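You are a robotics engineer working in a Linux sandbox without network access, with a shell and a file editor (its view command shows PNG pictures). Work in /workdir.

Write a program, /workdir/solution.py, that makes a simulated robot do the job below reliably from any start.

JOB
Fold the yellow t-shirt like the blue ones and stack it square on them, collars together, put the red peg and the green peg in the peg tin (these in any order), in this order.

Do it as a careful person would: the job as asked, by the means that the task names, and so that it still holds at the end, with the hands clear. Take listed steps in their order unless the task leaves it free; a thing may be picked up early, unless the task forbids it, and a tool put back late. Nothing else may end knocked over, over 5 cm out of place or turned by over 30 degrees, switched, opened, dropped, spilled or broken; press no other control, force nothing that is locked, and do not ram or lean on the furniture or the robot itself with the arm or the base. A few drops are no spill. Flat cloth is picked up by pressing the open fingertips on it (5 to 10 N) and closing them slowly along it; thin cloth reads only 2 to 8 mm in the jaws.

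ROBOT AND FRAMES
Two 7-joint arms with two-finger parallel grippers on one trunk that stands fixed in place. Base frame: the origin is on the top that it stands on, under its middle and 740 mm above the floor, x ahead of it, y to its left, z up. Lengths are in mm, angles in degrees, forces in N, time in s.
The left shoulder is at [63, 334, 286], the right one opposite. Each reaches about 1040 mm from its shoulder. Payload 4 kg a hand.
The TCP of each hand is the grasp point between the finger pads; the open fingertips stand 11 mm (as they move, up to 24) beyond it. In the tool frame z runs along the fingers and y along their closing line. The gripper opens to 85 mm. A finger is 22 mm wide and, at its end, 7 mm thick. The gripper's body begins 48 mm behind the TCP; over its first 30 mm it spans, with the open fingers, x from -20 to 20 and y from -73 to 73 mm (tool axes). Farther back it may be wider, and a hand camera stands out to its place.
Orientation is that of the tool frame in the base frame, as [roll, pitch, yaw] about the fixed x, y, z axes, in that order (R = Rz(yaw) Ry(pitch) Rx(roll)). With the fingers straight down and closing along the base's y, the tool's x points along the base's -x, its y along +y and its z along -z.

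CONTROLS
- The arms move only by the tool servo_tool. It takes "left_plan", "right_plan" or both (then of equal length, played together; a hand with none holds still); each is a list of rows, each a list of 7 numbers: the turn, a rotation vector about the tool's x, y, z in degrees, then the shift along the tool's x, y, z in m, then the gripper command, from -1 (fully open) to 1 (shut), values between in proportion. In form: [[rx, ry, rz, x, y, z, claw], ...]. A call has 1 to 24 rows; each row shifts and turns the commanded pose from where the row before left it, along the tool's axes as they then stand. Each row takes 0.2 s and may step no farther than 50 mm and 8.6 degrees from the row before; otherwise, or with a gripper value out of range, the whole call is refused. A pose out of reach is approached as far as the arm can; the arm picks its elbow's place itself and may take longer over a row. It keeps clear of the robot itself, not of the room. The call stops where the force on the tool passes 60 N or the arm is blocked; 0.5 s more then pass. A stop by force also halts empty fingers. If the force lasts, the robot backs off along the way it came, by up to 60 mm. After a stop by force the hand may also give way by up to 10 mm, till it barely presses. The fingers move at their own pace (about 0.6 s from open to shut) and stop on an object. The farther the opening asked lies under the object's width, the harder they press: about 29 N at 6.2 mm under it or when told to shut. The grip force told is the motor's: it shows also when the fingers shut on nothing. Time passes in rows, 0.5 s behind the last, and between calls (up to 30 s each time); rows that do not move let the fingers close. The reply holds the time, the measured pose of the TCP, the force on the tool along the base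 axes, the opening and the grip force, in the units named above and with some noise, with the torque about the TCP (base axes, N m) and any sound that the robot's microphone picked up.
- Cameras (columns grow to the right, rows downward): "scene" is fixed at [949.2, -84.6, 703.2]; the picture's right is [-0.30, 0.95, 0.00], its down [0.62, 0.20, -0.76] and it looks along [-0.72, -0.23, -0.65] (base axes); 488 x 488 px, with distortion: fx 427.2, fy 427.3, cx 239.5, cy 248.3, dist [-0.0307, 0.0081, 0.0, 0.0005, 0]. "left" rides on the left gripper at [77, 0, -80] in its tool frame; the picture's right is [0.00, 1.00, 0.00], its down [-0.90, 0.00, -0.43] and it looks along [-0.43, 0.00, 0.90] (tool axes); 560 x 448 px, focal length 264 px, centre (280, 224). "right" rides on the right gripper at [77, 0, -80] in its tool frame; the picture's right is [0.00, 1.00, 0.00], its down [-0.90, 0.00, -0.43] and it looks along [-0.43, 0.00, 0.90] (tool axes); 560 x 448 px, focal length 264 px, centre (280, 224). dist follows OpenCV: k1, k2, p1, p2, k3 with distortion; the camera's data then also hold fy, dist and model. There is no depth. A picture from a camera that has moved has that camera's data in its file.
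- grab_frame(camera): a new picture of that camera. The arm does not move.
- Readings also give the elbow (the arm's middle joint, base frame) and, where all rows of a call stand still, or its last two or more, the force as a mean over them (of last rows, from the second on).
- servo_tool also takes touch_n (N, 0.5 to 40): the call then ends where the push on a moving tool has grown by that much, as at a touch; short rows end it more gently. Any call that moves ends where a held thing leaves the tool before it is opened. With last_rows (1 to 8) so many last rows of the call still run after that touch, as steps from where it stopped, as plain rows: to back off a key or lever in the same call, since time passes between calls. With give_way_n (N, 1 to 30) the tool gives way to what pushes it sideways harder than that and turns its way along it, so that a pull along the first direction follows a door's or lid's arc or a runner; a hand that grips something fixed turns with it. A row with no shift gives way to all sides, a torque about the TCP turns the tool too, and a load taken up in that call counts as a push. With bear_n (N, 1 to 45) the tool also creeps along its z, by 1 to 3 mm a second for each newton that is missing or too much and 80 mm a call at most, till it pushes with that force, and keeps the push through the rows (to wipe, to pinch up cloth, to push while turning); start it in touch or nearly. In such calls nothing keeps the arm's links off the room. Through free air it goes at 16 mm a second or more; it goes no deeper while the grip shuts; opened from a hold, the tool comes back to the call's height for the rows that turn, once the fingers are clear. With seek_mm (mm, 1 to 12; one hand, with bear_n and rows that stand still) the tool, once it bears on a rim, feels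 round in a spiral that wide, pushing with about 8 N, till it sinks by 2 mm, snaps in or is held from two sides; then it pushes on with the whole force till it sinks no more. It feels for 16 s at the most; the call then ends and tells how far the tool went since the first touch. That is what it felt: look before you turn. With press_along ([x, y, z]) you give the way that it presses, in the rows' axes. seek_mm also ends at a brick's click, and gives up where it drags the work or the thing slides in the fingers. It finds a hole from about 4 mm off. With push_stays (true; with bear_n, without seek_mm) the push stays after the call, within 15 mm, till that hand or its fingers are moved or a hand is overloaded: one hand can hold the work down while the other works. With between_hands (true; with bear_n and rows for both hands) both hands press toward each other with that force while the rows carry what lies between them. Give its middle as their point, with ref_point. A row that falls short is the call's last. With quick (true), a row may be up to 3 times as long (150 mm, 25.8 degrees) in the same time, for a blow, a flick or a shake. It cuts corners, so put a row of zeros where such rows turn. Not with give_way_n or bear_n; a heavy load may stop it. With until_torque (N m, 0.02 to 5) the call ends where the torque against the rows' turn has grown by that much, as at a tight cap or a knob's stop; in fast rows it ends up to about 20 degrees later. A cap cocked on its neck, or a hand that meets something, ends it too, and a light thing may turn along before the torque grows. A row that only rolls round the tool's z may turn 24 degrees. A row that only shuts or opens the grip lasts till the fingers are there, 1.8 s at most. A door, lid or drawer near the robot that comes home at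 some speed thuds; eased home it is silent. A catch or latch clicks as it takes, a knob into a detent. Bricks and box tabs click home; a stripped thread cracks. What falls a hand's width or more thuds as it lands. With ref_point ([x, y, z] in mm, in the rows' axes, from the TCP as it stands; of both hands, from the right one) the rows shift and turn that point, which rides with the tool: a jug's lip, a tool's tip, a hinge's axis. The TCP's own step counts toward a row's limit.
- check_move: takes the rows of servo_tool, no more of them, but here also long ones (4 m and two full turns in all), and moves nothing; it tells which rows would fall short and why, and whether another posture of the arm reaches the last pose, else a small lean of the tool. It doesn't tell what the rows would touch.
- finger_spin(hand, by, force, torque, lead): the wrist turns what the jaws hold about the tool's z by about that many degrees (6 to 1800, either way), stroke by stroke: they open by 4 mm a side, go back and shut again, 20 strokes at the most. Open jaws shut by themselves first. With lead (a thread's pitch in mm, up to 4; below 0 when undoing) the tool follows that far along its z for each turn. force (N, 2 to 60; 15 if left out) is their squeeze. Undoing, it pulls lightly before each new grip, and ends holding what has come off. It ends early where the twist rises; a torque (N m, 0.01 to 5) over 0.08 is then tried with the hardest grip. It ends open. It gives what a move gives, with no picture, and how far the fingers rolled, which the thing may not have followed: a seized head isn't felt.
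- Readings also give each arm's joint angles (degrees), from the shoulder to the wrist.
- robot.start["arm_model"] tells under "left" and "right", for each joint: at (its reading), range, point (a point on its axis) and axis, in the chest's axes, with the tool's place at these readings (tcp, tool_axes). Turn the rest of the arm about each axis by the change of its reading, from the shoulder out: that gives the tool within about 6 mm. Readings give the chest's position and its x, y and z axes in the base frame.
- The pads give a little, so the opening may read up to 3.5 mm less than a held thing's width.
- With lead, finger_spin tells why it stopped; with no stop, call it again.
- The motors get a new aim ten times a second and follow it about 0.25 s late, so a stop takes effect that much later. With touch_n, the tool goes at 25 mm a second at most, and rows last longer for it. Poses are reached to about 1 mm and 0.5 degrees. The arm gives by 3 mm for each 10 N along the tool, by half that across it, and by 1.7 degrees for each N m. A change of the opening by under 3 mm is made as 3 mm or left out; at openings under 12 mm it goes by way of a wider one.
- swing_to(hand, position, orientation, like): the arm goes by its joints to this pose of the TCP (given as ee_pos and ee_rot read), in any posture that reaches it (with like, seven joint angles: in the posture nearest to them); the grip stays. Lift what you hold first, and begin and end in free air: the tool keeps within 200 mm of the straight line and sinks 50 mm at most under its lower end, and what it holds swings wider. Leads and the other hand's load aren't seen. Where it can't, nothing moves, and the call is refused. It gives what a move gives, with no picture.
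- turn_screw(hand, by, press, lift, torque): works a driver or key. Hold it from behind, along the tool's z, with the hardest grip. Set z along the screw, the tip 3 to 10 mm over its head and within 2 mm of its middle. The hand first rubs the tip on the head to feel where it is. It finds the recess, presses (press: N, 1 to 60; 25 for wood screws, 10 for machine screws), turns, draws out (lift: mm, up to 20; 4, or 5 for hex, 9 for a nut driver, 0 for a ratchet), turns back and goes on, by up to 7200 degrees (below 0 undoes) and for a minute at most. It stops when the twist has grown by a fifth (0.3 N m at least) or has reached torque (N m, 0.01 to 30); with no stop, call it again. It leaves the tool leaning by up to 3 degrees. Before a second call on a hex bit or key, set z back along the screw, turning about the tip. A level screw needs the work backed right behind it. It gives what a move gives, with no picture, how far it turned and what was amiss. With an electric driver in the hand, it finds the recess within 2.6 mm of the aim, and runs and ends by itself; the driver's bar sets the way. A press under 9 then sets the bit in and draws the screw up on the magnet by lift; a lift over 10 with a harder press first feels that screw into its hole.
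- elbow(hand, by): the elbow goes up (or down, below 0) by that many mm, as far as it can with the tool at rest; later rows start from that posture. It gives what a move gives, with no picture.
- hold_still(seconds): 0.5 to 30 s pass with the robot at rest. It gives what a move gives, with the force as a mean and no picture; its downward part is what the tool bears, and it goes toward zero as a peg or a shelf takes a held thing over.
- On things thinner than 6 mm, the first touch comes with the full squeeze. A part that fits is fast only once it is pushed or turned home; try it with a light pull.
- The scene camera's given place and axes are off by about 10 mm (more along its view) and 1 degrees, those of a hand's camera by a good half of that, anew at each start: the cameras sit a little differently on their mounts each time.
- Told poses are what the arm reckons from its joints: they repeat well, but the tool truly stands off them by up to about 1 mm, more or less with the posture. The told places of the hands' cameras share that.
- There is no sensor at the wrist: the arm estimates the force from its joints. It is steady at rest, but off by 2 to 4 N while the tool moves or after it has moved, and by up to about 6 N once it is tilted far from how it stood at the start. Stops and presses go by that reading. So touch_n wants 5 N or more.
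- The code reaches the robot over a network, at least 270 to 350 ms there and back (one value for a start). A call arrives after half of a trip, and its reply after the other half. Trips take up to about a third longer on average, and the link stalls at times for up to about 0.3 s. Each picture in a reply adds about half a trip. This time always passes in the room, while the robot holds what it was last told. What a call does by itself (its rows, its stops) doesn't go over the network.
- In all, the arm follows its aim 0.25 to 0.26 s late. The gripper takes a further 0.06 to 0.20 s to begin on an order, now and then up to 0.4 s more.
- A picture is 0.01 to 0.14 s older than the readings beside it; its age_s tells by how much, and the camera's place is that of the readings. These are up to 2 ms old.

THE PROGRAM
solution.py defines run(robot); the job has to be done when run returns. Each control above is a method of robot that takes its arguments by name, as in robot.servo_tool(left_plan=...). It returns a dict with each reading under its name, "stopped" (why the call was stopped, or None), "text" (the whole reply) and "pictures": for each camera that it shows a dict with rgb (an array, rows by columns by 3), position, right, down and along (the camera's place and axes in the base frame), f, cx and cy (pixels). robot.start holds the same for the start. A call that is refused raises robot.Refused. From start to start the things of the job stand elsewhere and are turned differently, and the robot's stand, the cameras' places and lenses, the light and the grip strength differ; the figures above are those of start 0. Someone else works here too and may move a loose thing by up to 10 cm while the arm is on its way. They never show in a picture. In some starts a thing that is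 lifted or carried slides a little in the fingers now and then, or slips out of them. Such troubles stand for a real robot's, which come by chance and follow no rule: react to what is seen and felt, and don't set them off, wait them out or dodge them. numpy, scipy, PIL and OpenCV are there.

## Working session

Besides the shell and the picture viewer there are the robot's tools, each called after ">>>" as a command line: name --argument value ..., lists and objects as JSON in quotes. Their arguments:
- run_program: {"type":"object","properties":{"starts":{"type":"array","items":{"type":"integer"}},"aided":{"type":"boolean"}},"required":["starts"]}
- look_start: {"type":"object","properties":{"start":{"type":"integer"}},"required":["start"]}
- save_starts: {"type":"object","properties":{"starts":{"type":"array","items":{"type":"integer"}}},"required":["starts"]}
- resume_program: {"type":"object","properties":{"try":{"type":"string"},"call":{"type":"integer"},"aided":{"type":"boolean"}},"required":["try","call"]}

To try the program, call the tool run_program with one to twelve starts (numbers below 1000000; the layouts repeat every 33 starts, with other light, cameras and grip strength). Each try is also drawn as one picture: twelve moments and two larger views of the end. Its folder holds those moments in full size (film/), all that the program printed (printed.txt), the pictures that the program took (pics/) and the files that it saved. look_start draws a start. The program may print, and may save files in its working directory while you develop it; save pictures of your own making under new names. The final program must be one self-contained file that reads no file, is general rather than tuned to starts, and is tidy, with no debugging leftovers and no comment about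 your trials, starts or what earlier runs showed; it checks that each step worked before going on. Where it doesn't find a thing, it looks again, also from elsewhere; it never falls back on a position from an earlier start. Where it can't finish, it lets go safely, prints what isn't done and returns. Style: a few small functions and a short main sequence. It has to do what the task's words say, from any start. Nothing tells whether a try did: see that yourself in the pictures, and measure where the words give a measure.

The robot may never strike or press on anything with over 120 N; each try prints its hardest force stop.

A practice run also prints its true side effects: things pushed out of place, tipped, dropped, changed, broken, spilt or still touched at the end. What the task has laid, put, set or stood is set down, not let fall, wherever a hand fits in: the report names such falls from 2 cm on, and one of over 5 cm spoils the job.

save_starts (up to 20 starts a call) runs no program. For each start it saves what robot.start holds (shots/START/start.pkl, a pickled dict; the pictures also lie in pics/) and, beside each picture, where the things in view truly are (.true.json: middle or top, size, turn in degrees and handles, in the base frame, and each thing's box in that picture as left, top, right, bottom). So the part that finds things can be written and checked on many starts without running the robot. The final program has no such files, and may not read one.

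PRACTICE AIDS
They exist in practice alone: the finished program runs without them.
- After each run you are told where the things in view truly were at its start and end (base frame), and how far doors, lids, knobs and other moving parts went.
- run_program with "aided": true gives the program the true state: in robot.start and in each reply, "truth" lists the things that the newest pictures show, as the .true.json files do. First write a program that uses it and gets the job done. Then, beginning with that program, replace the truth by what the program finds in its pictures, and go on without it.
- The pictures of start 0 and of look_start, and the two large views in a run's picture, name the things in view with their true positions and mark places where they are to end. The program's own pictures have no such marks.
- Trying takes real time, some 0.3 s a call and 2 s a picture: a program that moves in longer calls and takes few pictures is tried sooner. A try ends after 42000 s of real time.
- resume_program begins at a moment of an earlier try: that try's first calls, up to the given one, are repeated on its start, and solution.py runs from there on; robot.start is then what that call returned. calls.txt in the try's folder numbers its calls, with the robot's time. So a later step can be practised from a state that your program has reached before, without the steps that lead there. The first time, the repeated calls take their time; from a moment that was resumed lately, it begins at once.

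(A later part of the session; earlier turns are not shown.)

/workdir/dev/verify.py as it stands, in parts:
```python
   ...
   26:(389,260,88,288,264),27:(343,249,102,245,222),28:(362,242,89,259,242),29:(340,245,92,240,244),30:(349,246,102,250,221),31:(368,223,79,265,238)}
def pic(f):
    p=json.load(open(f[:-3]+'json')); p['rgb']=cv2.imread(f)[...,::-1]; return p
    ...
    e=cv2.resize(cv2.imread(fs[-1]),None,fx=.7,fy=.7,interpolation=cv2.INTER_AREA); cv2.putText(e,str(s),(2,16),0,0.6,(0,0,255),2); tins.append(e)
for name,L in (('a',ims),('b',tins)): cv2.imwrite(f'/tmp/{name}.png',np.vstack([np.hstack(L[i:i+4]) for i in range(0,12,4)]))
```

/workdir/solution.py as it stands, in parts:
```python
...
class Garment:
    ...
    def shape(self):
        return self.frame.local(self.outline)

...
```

View /tmp/a.png

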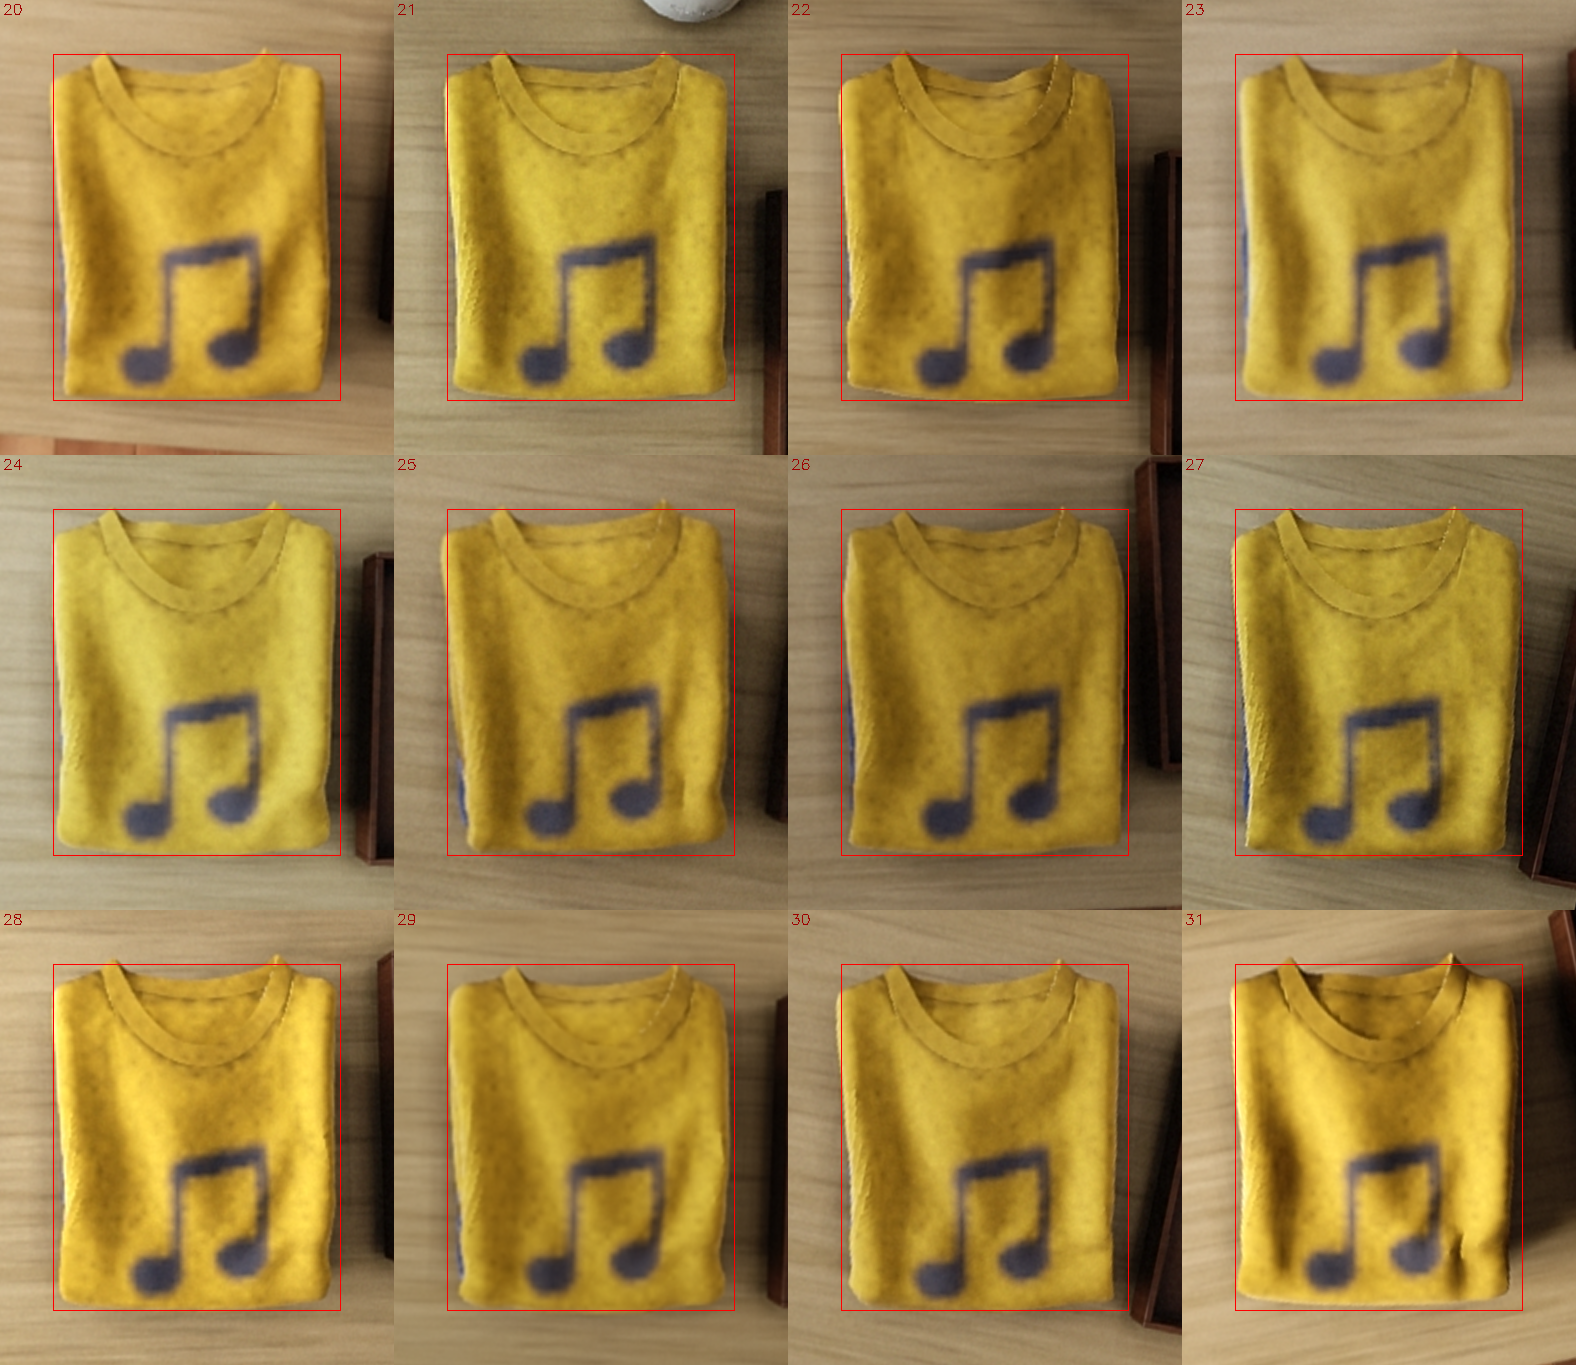

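View /tmp/b.png

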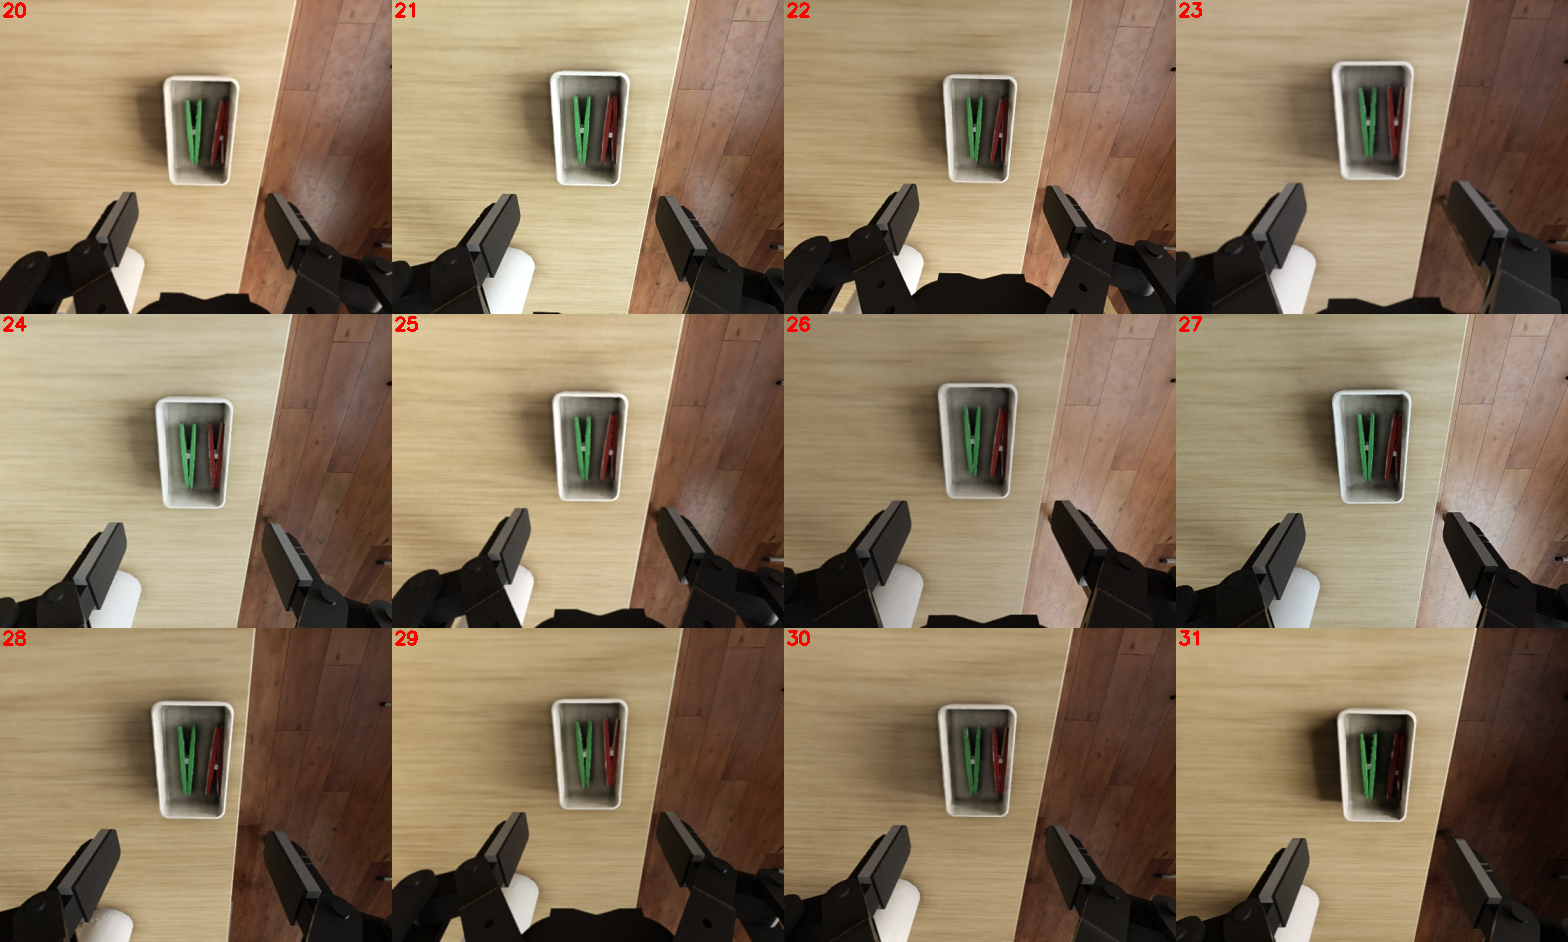

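View /workdir/runs/023_start24/film.png

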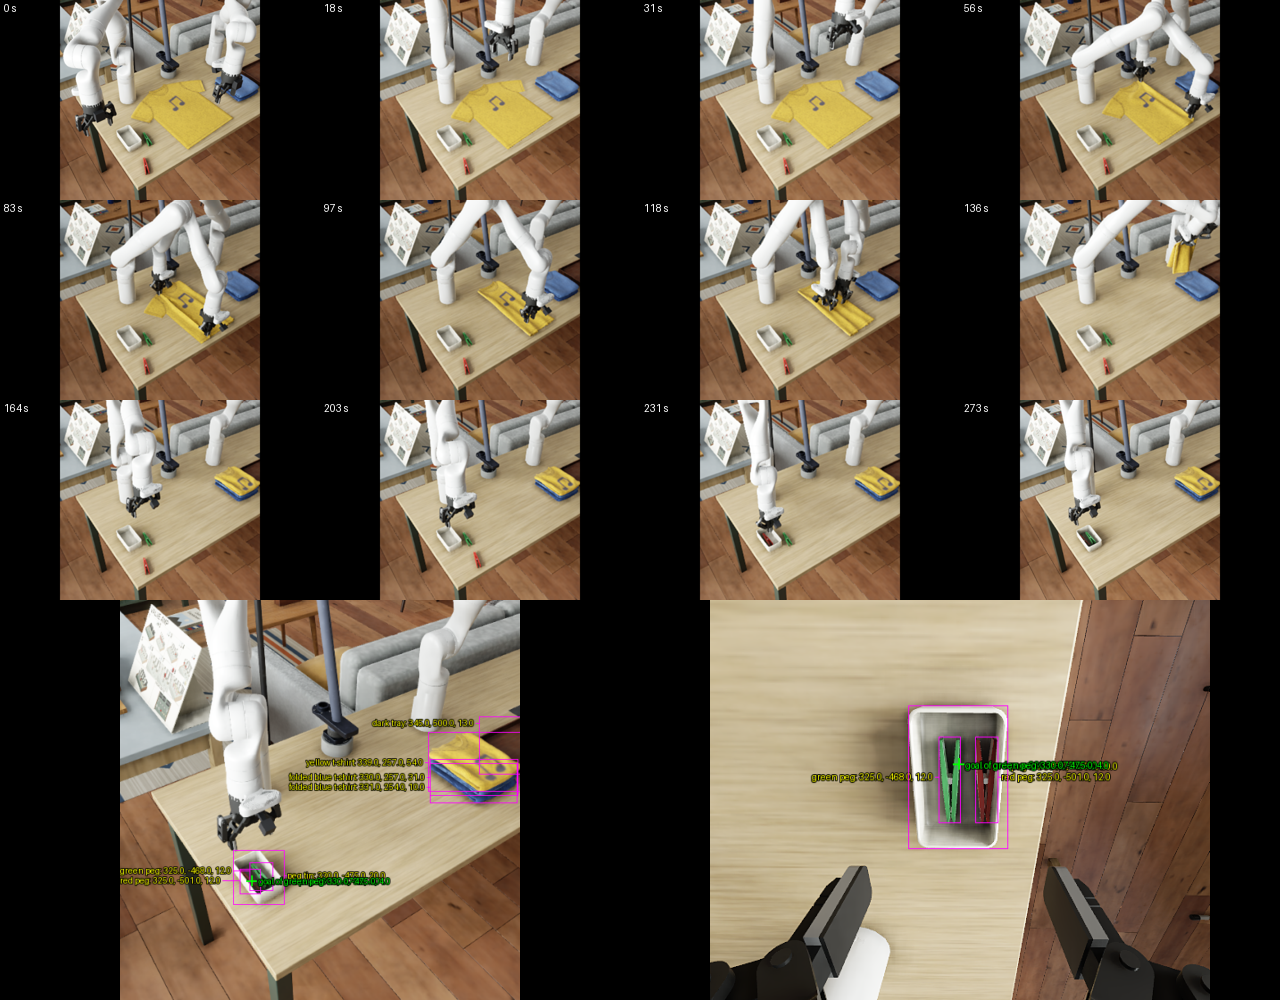

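```bash
cd /workdir; sed -n 62,92p runs/023_start24/calls.txt | tr '\n' ';'; echo; for d in runs/023_*; do echo -n "$d "; awk '/grab_frame/{n++; if(n==6)a=$1; if(n==7)b=$1; if(n==8)c=$1; if(n==9)d=$1; if(n==12)e=$1; if(n==13)f=$1} END{print b-a, d-c, f-e}' $d/calls.txt; done
python3 - <<'EOF'
import glob,cv2,numpy as np
ims=[]
for s in range(20,32):
    f=sorted(glob.glob(f'/workdir/runs/023_start{s}/pics/*_right.png'))[1:][9]
    e=cv2.resize(cv2.imread(f),None,fx=.6,fy=.6,interpolation=cv2.INTER_AREA); cv2.putText(e,str(s),(2,16),0,0.6,(0,0,255),2); ims.append(e)
for f in sorted(glob.glob('/workdir/runs/023_start24/pics/*_right.png'))[1:][13:21]:
    e=cv2.resize(cv2.imread(f),None,fx=.6,fy=.6,interpolation=cv2.INTER_AREA); cv2.putText(e,'24/'+f[-13:-10],(2,16),0,0.6,(0,0,255),2); ims.append(e)
cv2.imwrite('/tmp/a.png',np.vstack([np.hstack(ims[i:i+4]) for i in range(0,20,4)]))
EOF
```

```text
62 164.4 s servo_tool;63 164.7 s grab_frame;64 172.0 s servo_tool;65 172.4 s grab_frame;66 179.1 s servo_tool;67 179.4 s grab_frame;68 181.3 s servo_tool;69 181.7 s grab_frame;70 183.6 s servo_tool;71 186.4 s servo_tool;72 188.1 s servo_tool;73 189.7 s servo_tool;74 190.9 s servo_tool;75 192.9 s servo_tool;76 195.5 s servo_tool;77 195.8 s grab_frame;78 202.7 s servo_tool;79 203.0 s grab_frame;80 204.9 s servo_tool;81 205.2 s grab_frame;82 207.2 s servo_tool;83 210.0 s servo_tool;84 211.7 s servo_tool;85 212.9 s servo_tool;86 214.9 s servo_tool;87 215.2 s grab_frame;88 216.7 s servo_tool;89 219.7 s servo_tool;90 221.2 s servo_tool;91 222.2 s servo_tool;92 223.4 s servo_tool;
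runs/023_start20 10 14 15
runs/023_start21 10 10 15
runs/023_start22 10 10 16
runs/023_start23 10 10 16
runs/023_start24 10 10 15
runs/023_start25 10 10 15
runs/023_start26 10 10 15
runs/023_start27 10 10 15
runs/023_start28 10 10 15
runs/023_start29 10 10 16
runs/023_start30 10 10 16
runs/023_start31 10 10 16
```

View /tmp/a.png

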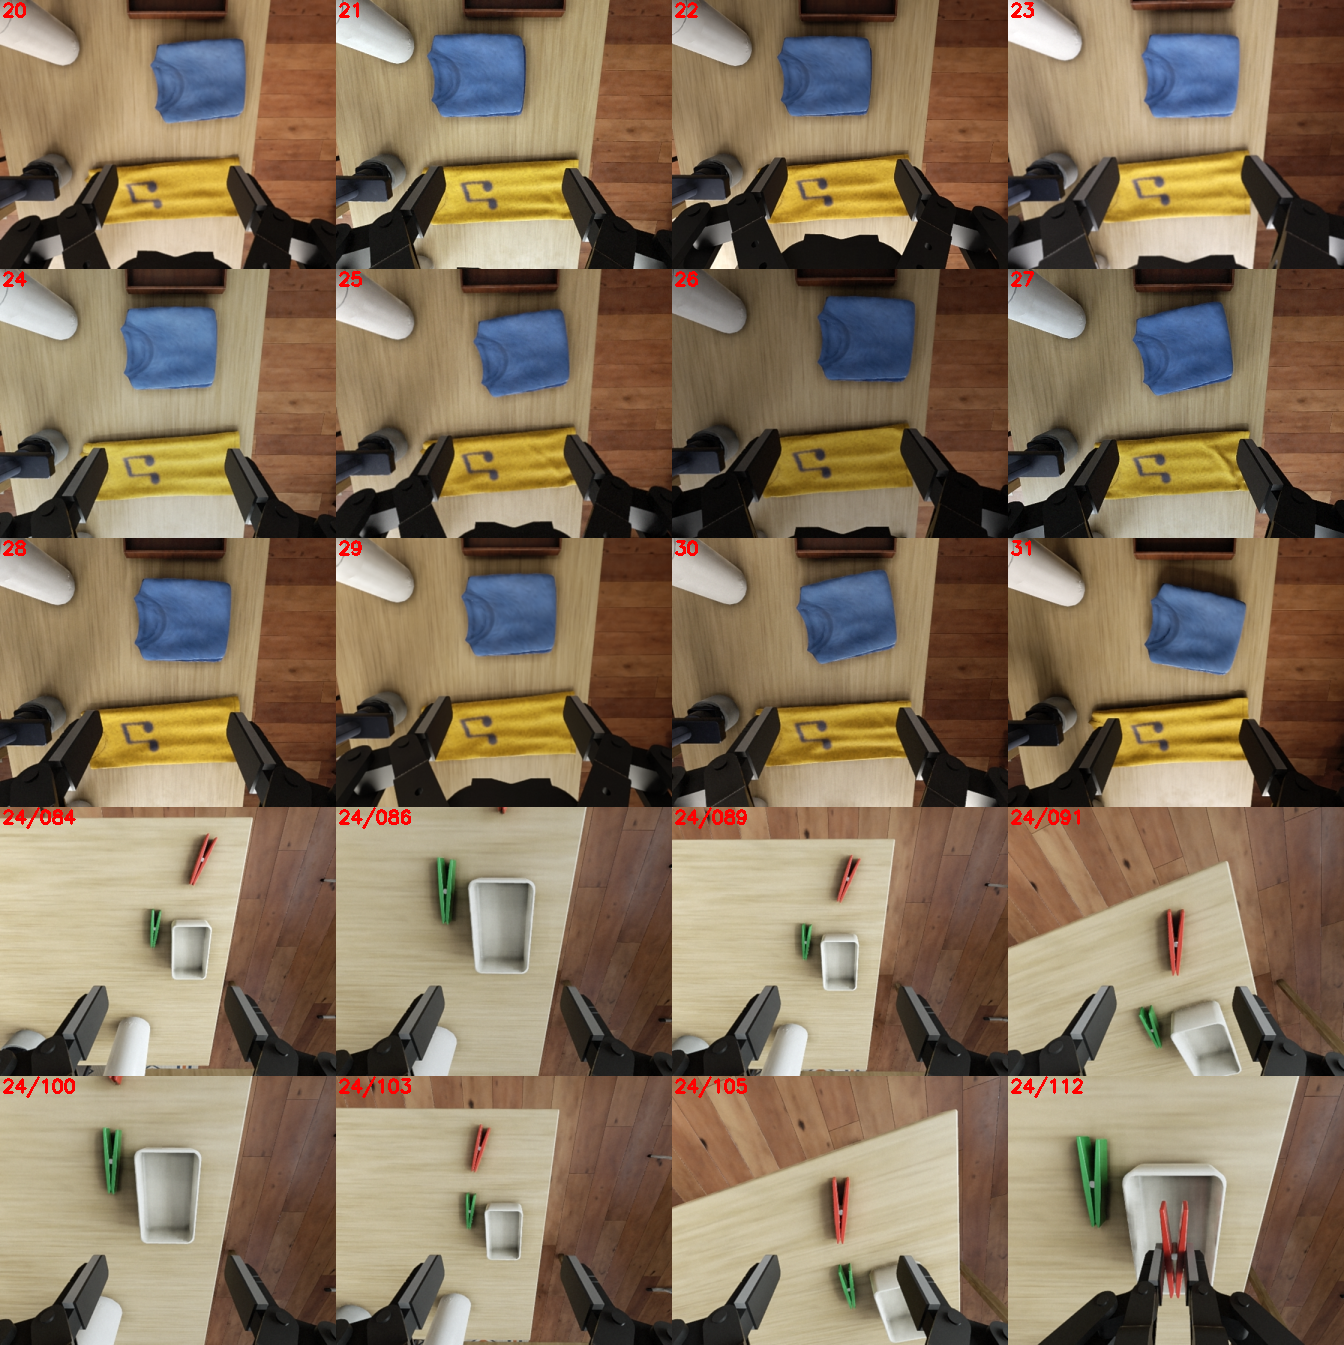

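>>> run_program --starts '[32]'

```text
start 32: the program ran to its end; ended at 243 s after 108 calls; force stops 0; side effects: none; picture: runs/024_start32/film.png
truly, at the start (base frame, mm): yellow t-shirt middle [289.0, -125.0, 2.0], its own corners (two of the hem, then the upper outer ends) [[532.0, -275.0, 2.0], [508.0, 57.0, 2.0], [157.0, 118.0, 3.0], [192.0, -385.0, 3.0]], the middle of its top edge [86.0, -140.0, 2.0], 100% lying open; red peg middle [479.0, -510.0, 8.0], turned 123.0 degrees; peg tin top [330.0, -475.0, 4.0], turned 90.0 degrees; green peg middle [533.0, -402.0, 8.0], turned 64.0 degrees; peg tin middle [330.0, -475.0, 20.0], turned 90.0 degrees; folded blue t-shirt middle [361.0, 256.0, 31.0], turned 86.0 degrees; folded blue t-shirt middle [362.0, 257.0, 10.0], turned 84.0 degrees
truly, at the end (base frame, mm): yellow t-shirt middle [368.0, 252.0, 55.0], its own corners (two of the hem, then the upper outer ends) [[264.0, 229.0, 50.0], [279.0, 260.0, 55.0], [321.0, 256.0, 51.0], [340.0, 314.0, 60.0]], the middle of its top edge [263.0, 263.0, 45.0], 26% lying open; red peg middle [328.0, -504.0, 12.0], turned -178.0 degrees; peg tin top [330.0, -477.0, 4.0], turned 90.0 degrees; green peg middle [328.0, -471.0, 12.0], turned 0.0 degrees; peg tin middle [330.0, -477.0, 20.0], turned 90.0 degrees; dark tray middle [345.0, 500.0, 13.0], turned 90.0 degrees; folded blue t-shirt middle [361.0, 256.0, 31.0], turned 86.0 degrees; green cloth middle [341.0, 791.0, 24.0], its own corners [[347.0, 778.0, 3.0], [374.0, 885.0, 4.0], [377.0, 777.0, 22.0], [333.0, 666.0, 3.0]], 20% lying open; folded blue t-shirt middle [362.0, 257.0, 10.0], turned 84.0 degrees
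Done.
```

```bash
cd /workdir; python3 - <<'EOF'
s=open('dev/verify.py').read()
s=s.replace("def pic(f):","T={32:(361,256,86,263,263)}\ndef pic(f):").replace("023_start","024_start")
s=s[:s.index("for name,L in")]+"a=ims[0]; b=cv2.resize(tins[0],(int(tins[0].shape[1]*a.shape[0]/tins[0].shape[0]),a.shape[0])); c=cv2.resize(cv2.imread(fs[9]),b.shape[1::-1]); cv2.imwrite('/tmp/a.png',np.hstack([c,a,b]))"
exec(s)
EOF
md5sum solution.py runs/024_start32/solution.py runs/023_start20/solution.py; grep -n "#" solution.py
```

```text
32 size 230 x 182 edge offsets [-4  0 -3 -7] worst side 16 stick-out 3 neck [-98.   0.]
bc833ba1e8c3e9a64b0f04f0298cd7b7  solution.py
bc833ba1e8c3e9a64b0f04f0298cd7b7  runs/024_start32/solution.py
bc833ba1e8c3e9a64b0f04f0298cd7b7  runs/023_start20/solution.py
15:TIP = 23.0                                      # from the TCP to the tips of nearly closed fingers
19:NECK_CREASE, HEM_CREASE = 88.0, 90.0            # from the shirt's middle line to each side fold
20:SKEW = 0.7                                      # of the cross fold, so that the halves hang in line
21:TILT, HANGING_TILT = 6.0, 14.0                  # of the hands toward each other; more of it keeps the side folds shut
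22:NEAT = 25.0                                     # how far the stacked shirt's size and edges may be off the pile's
23:STRIP_NECK = np.array([97.0, -70.0])            # where the side folds draw the neck, so that both hands reach the strip
26:PEG_GRIP_Z = 5.0                                # the fingertips' height over a gripped peg's underside
29:# Where a search of the table's right, middle and left part begins.
38:# ---------------------------------------------------------------- geometry
106:# ---------------------------------------------------------------- pictures
191:# ---------------------------------------------------------------- the things in a picture
337:# ---------------------------------------------------------------- moving
492:# ---------------------------------------------------------------- the shirt
660:# ---------------------------------------------------------------- the pegs
767:# ---------------------------------------------------------------- the job
```

View /tmp/a.png

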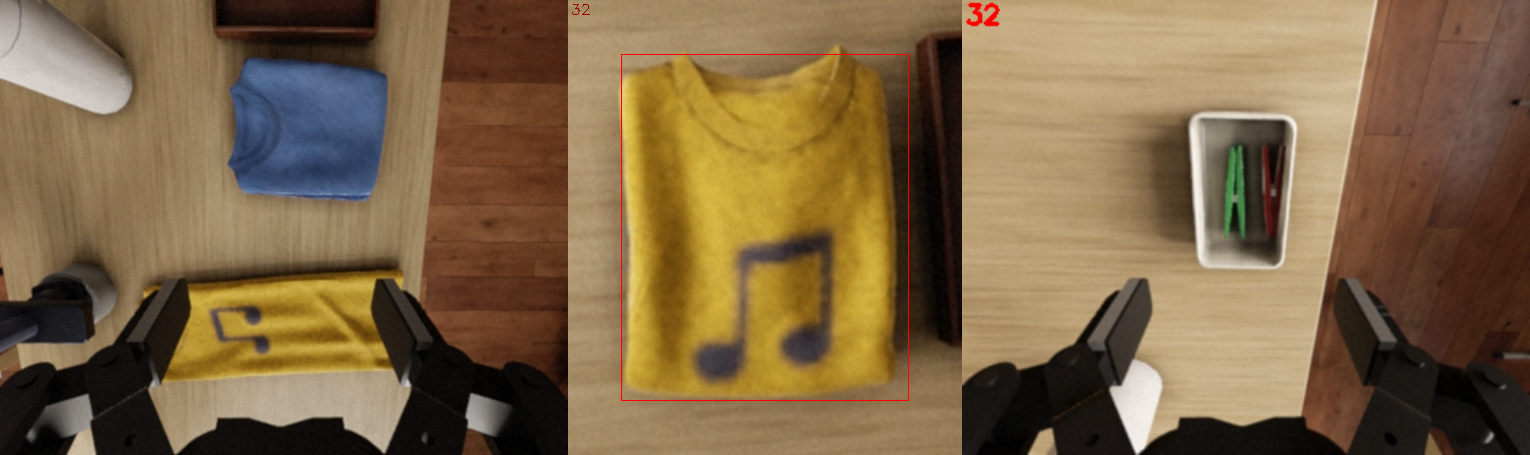

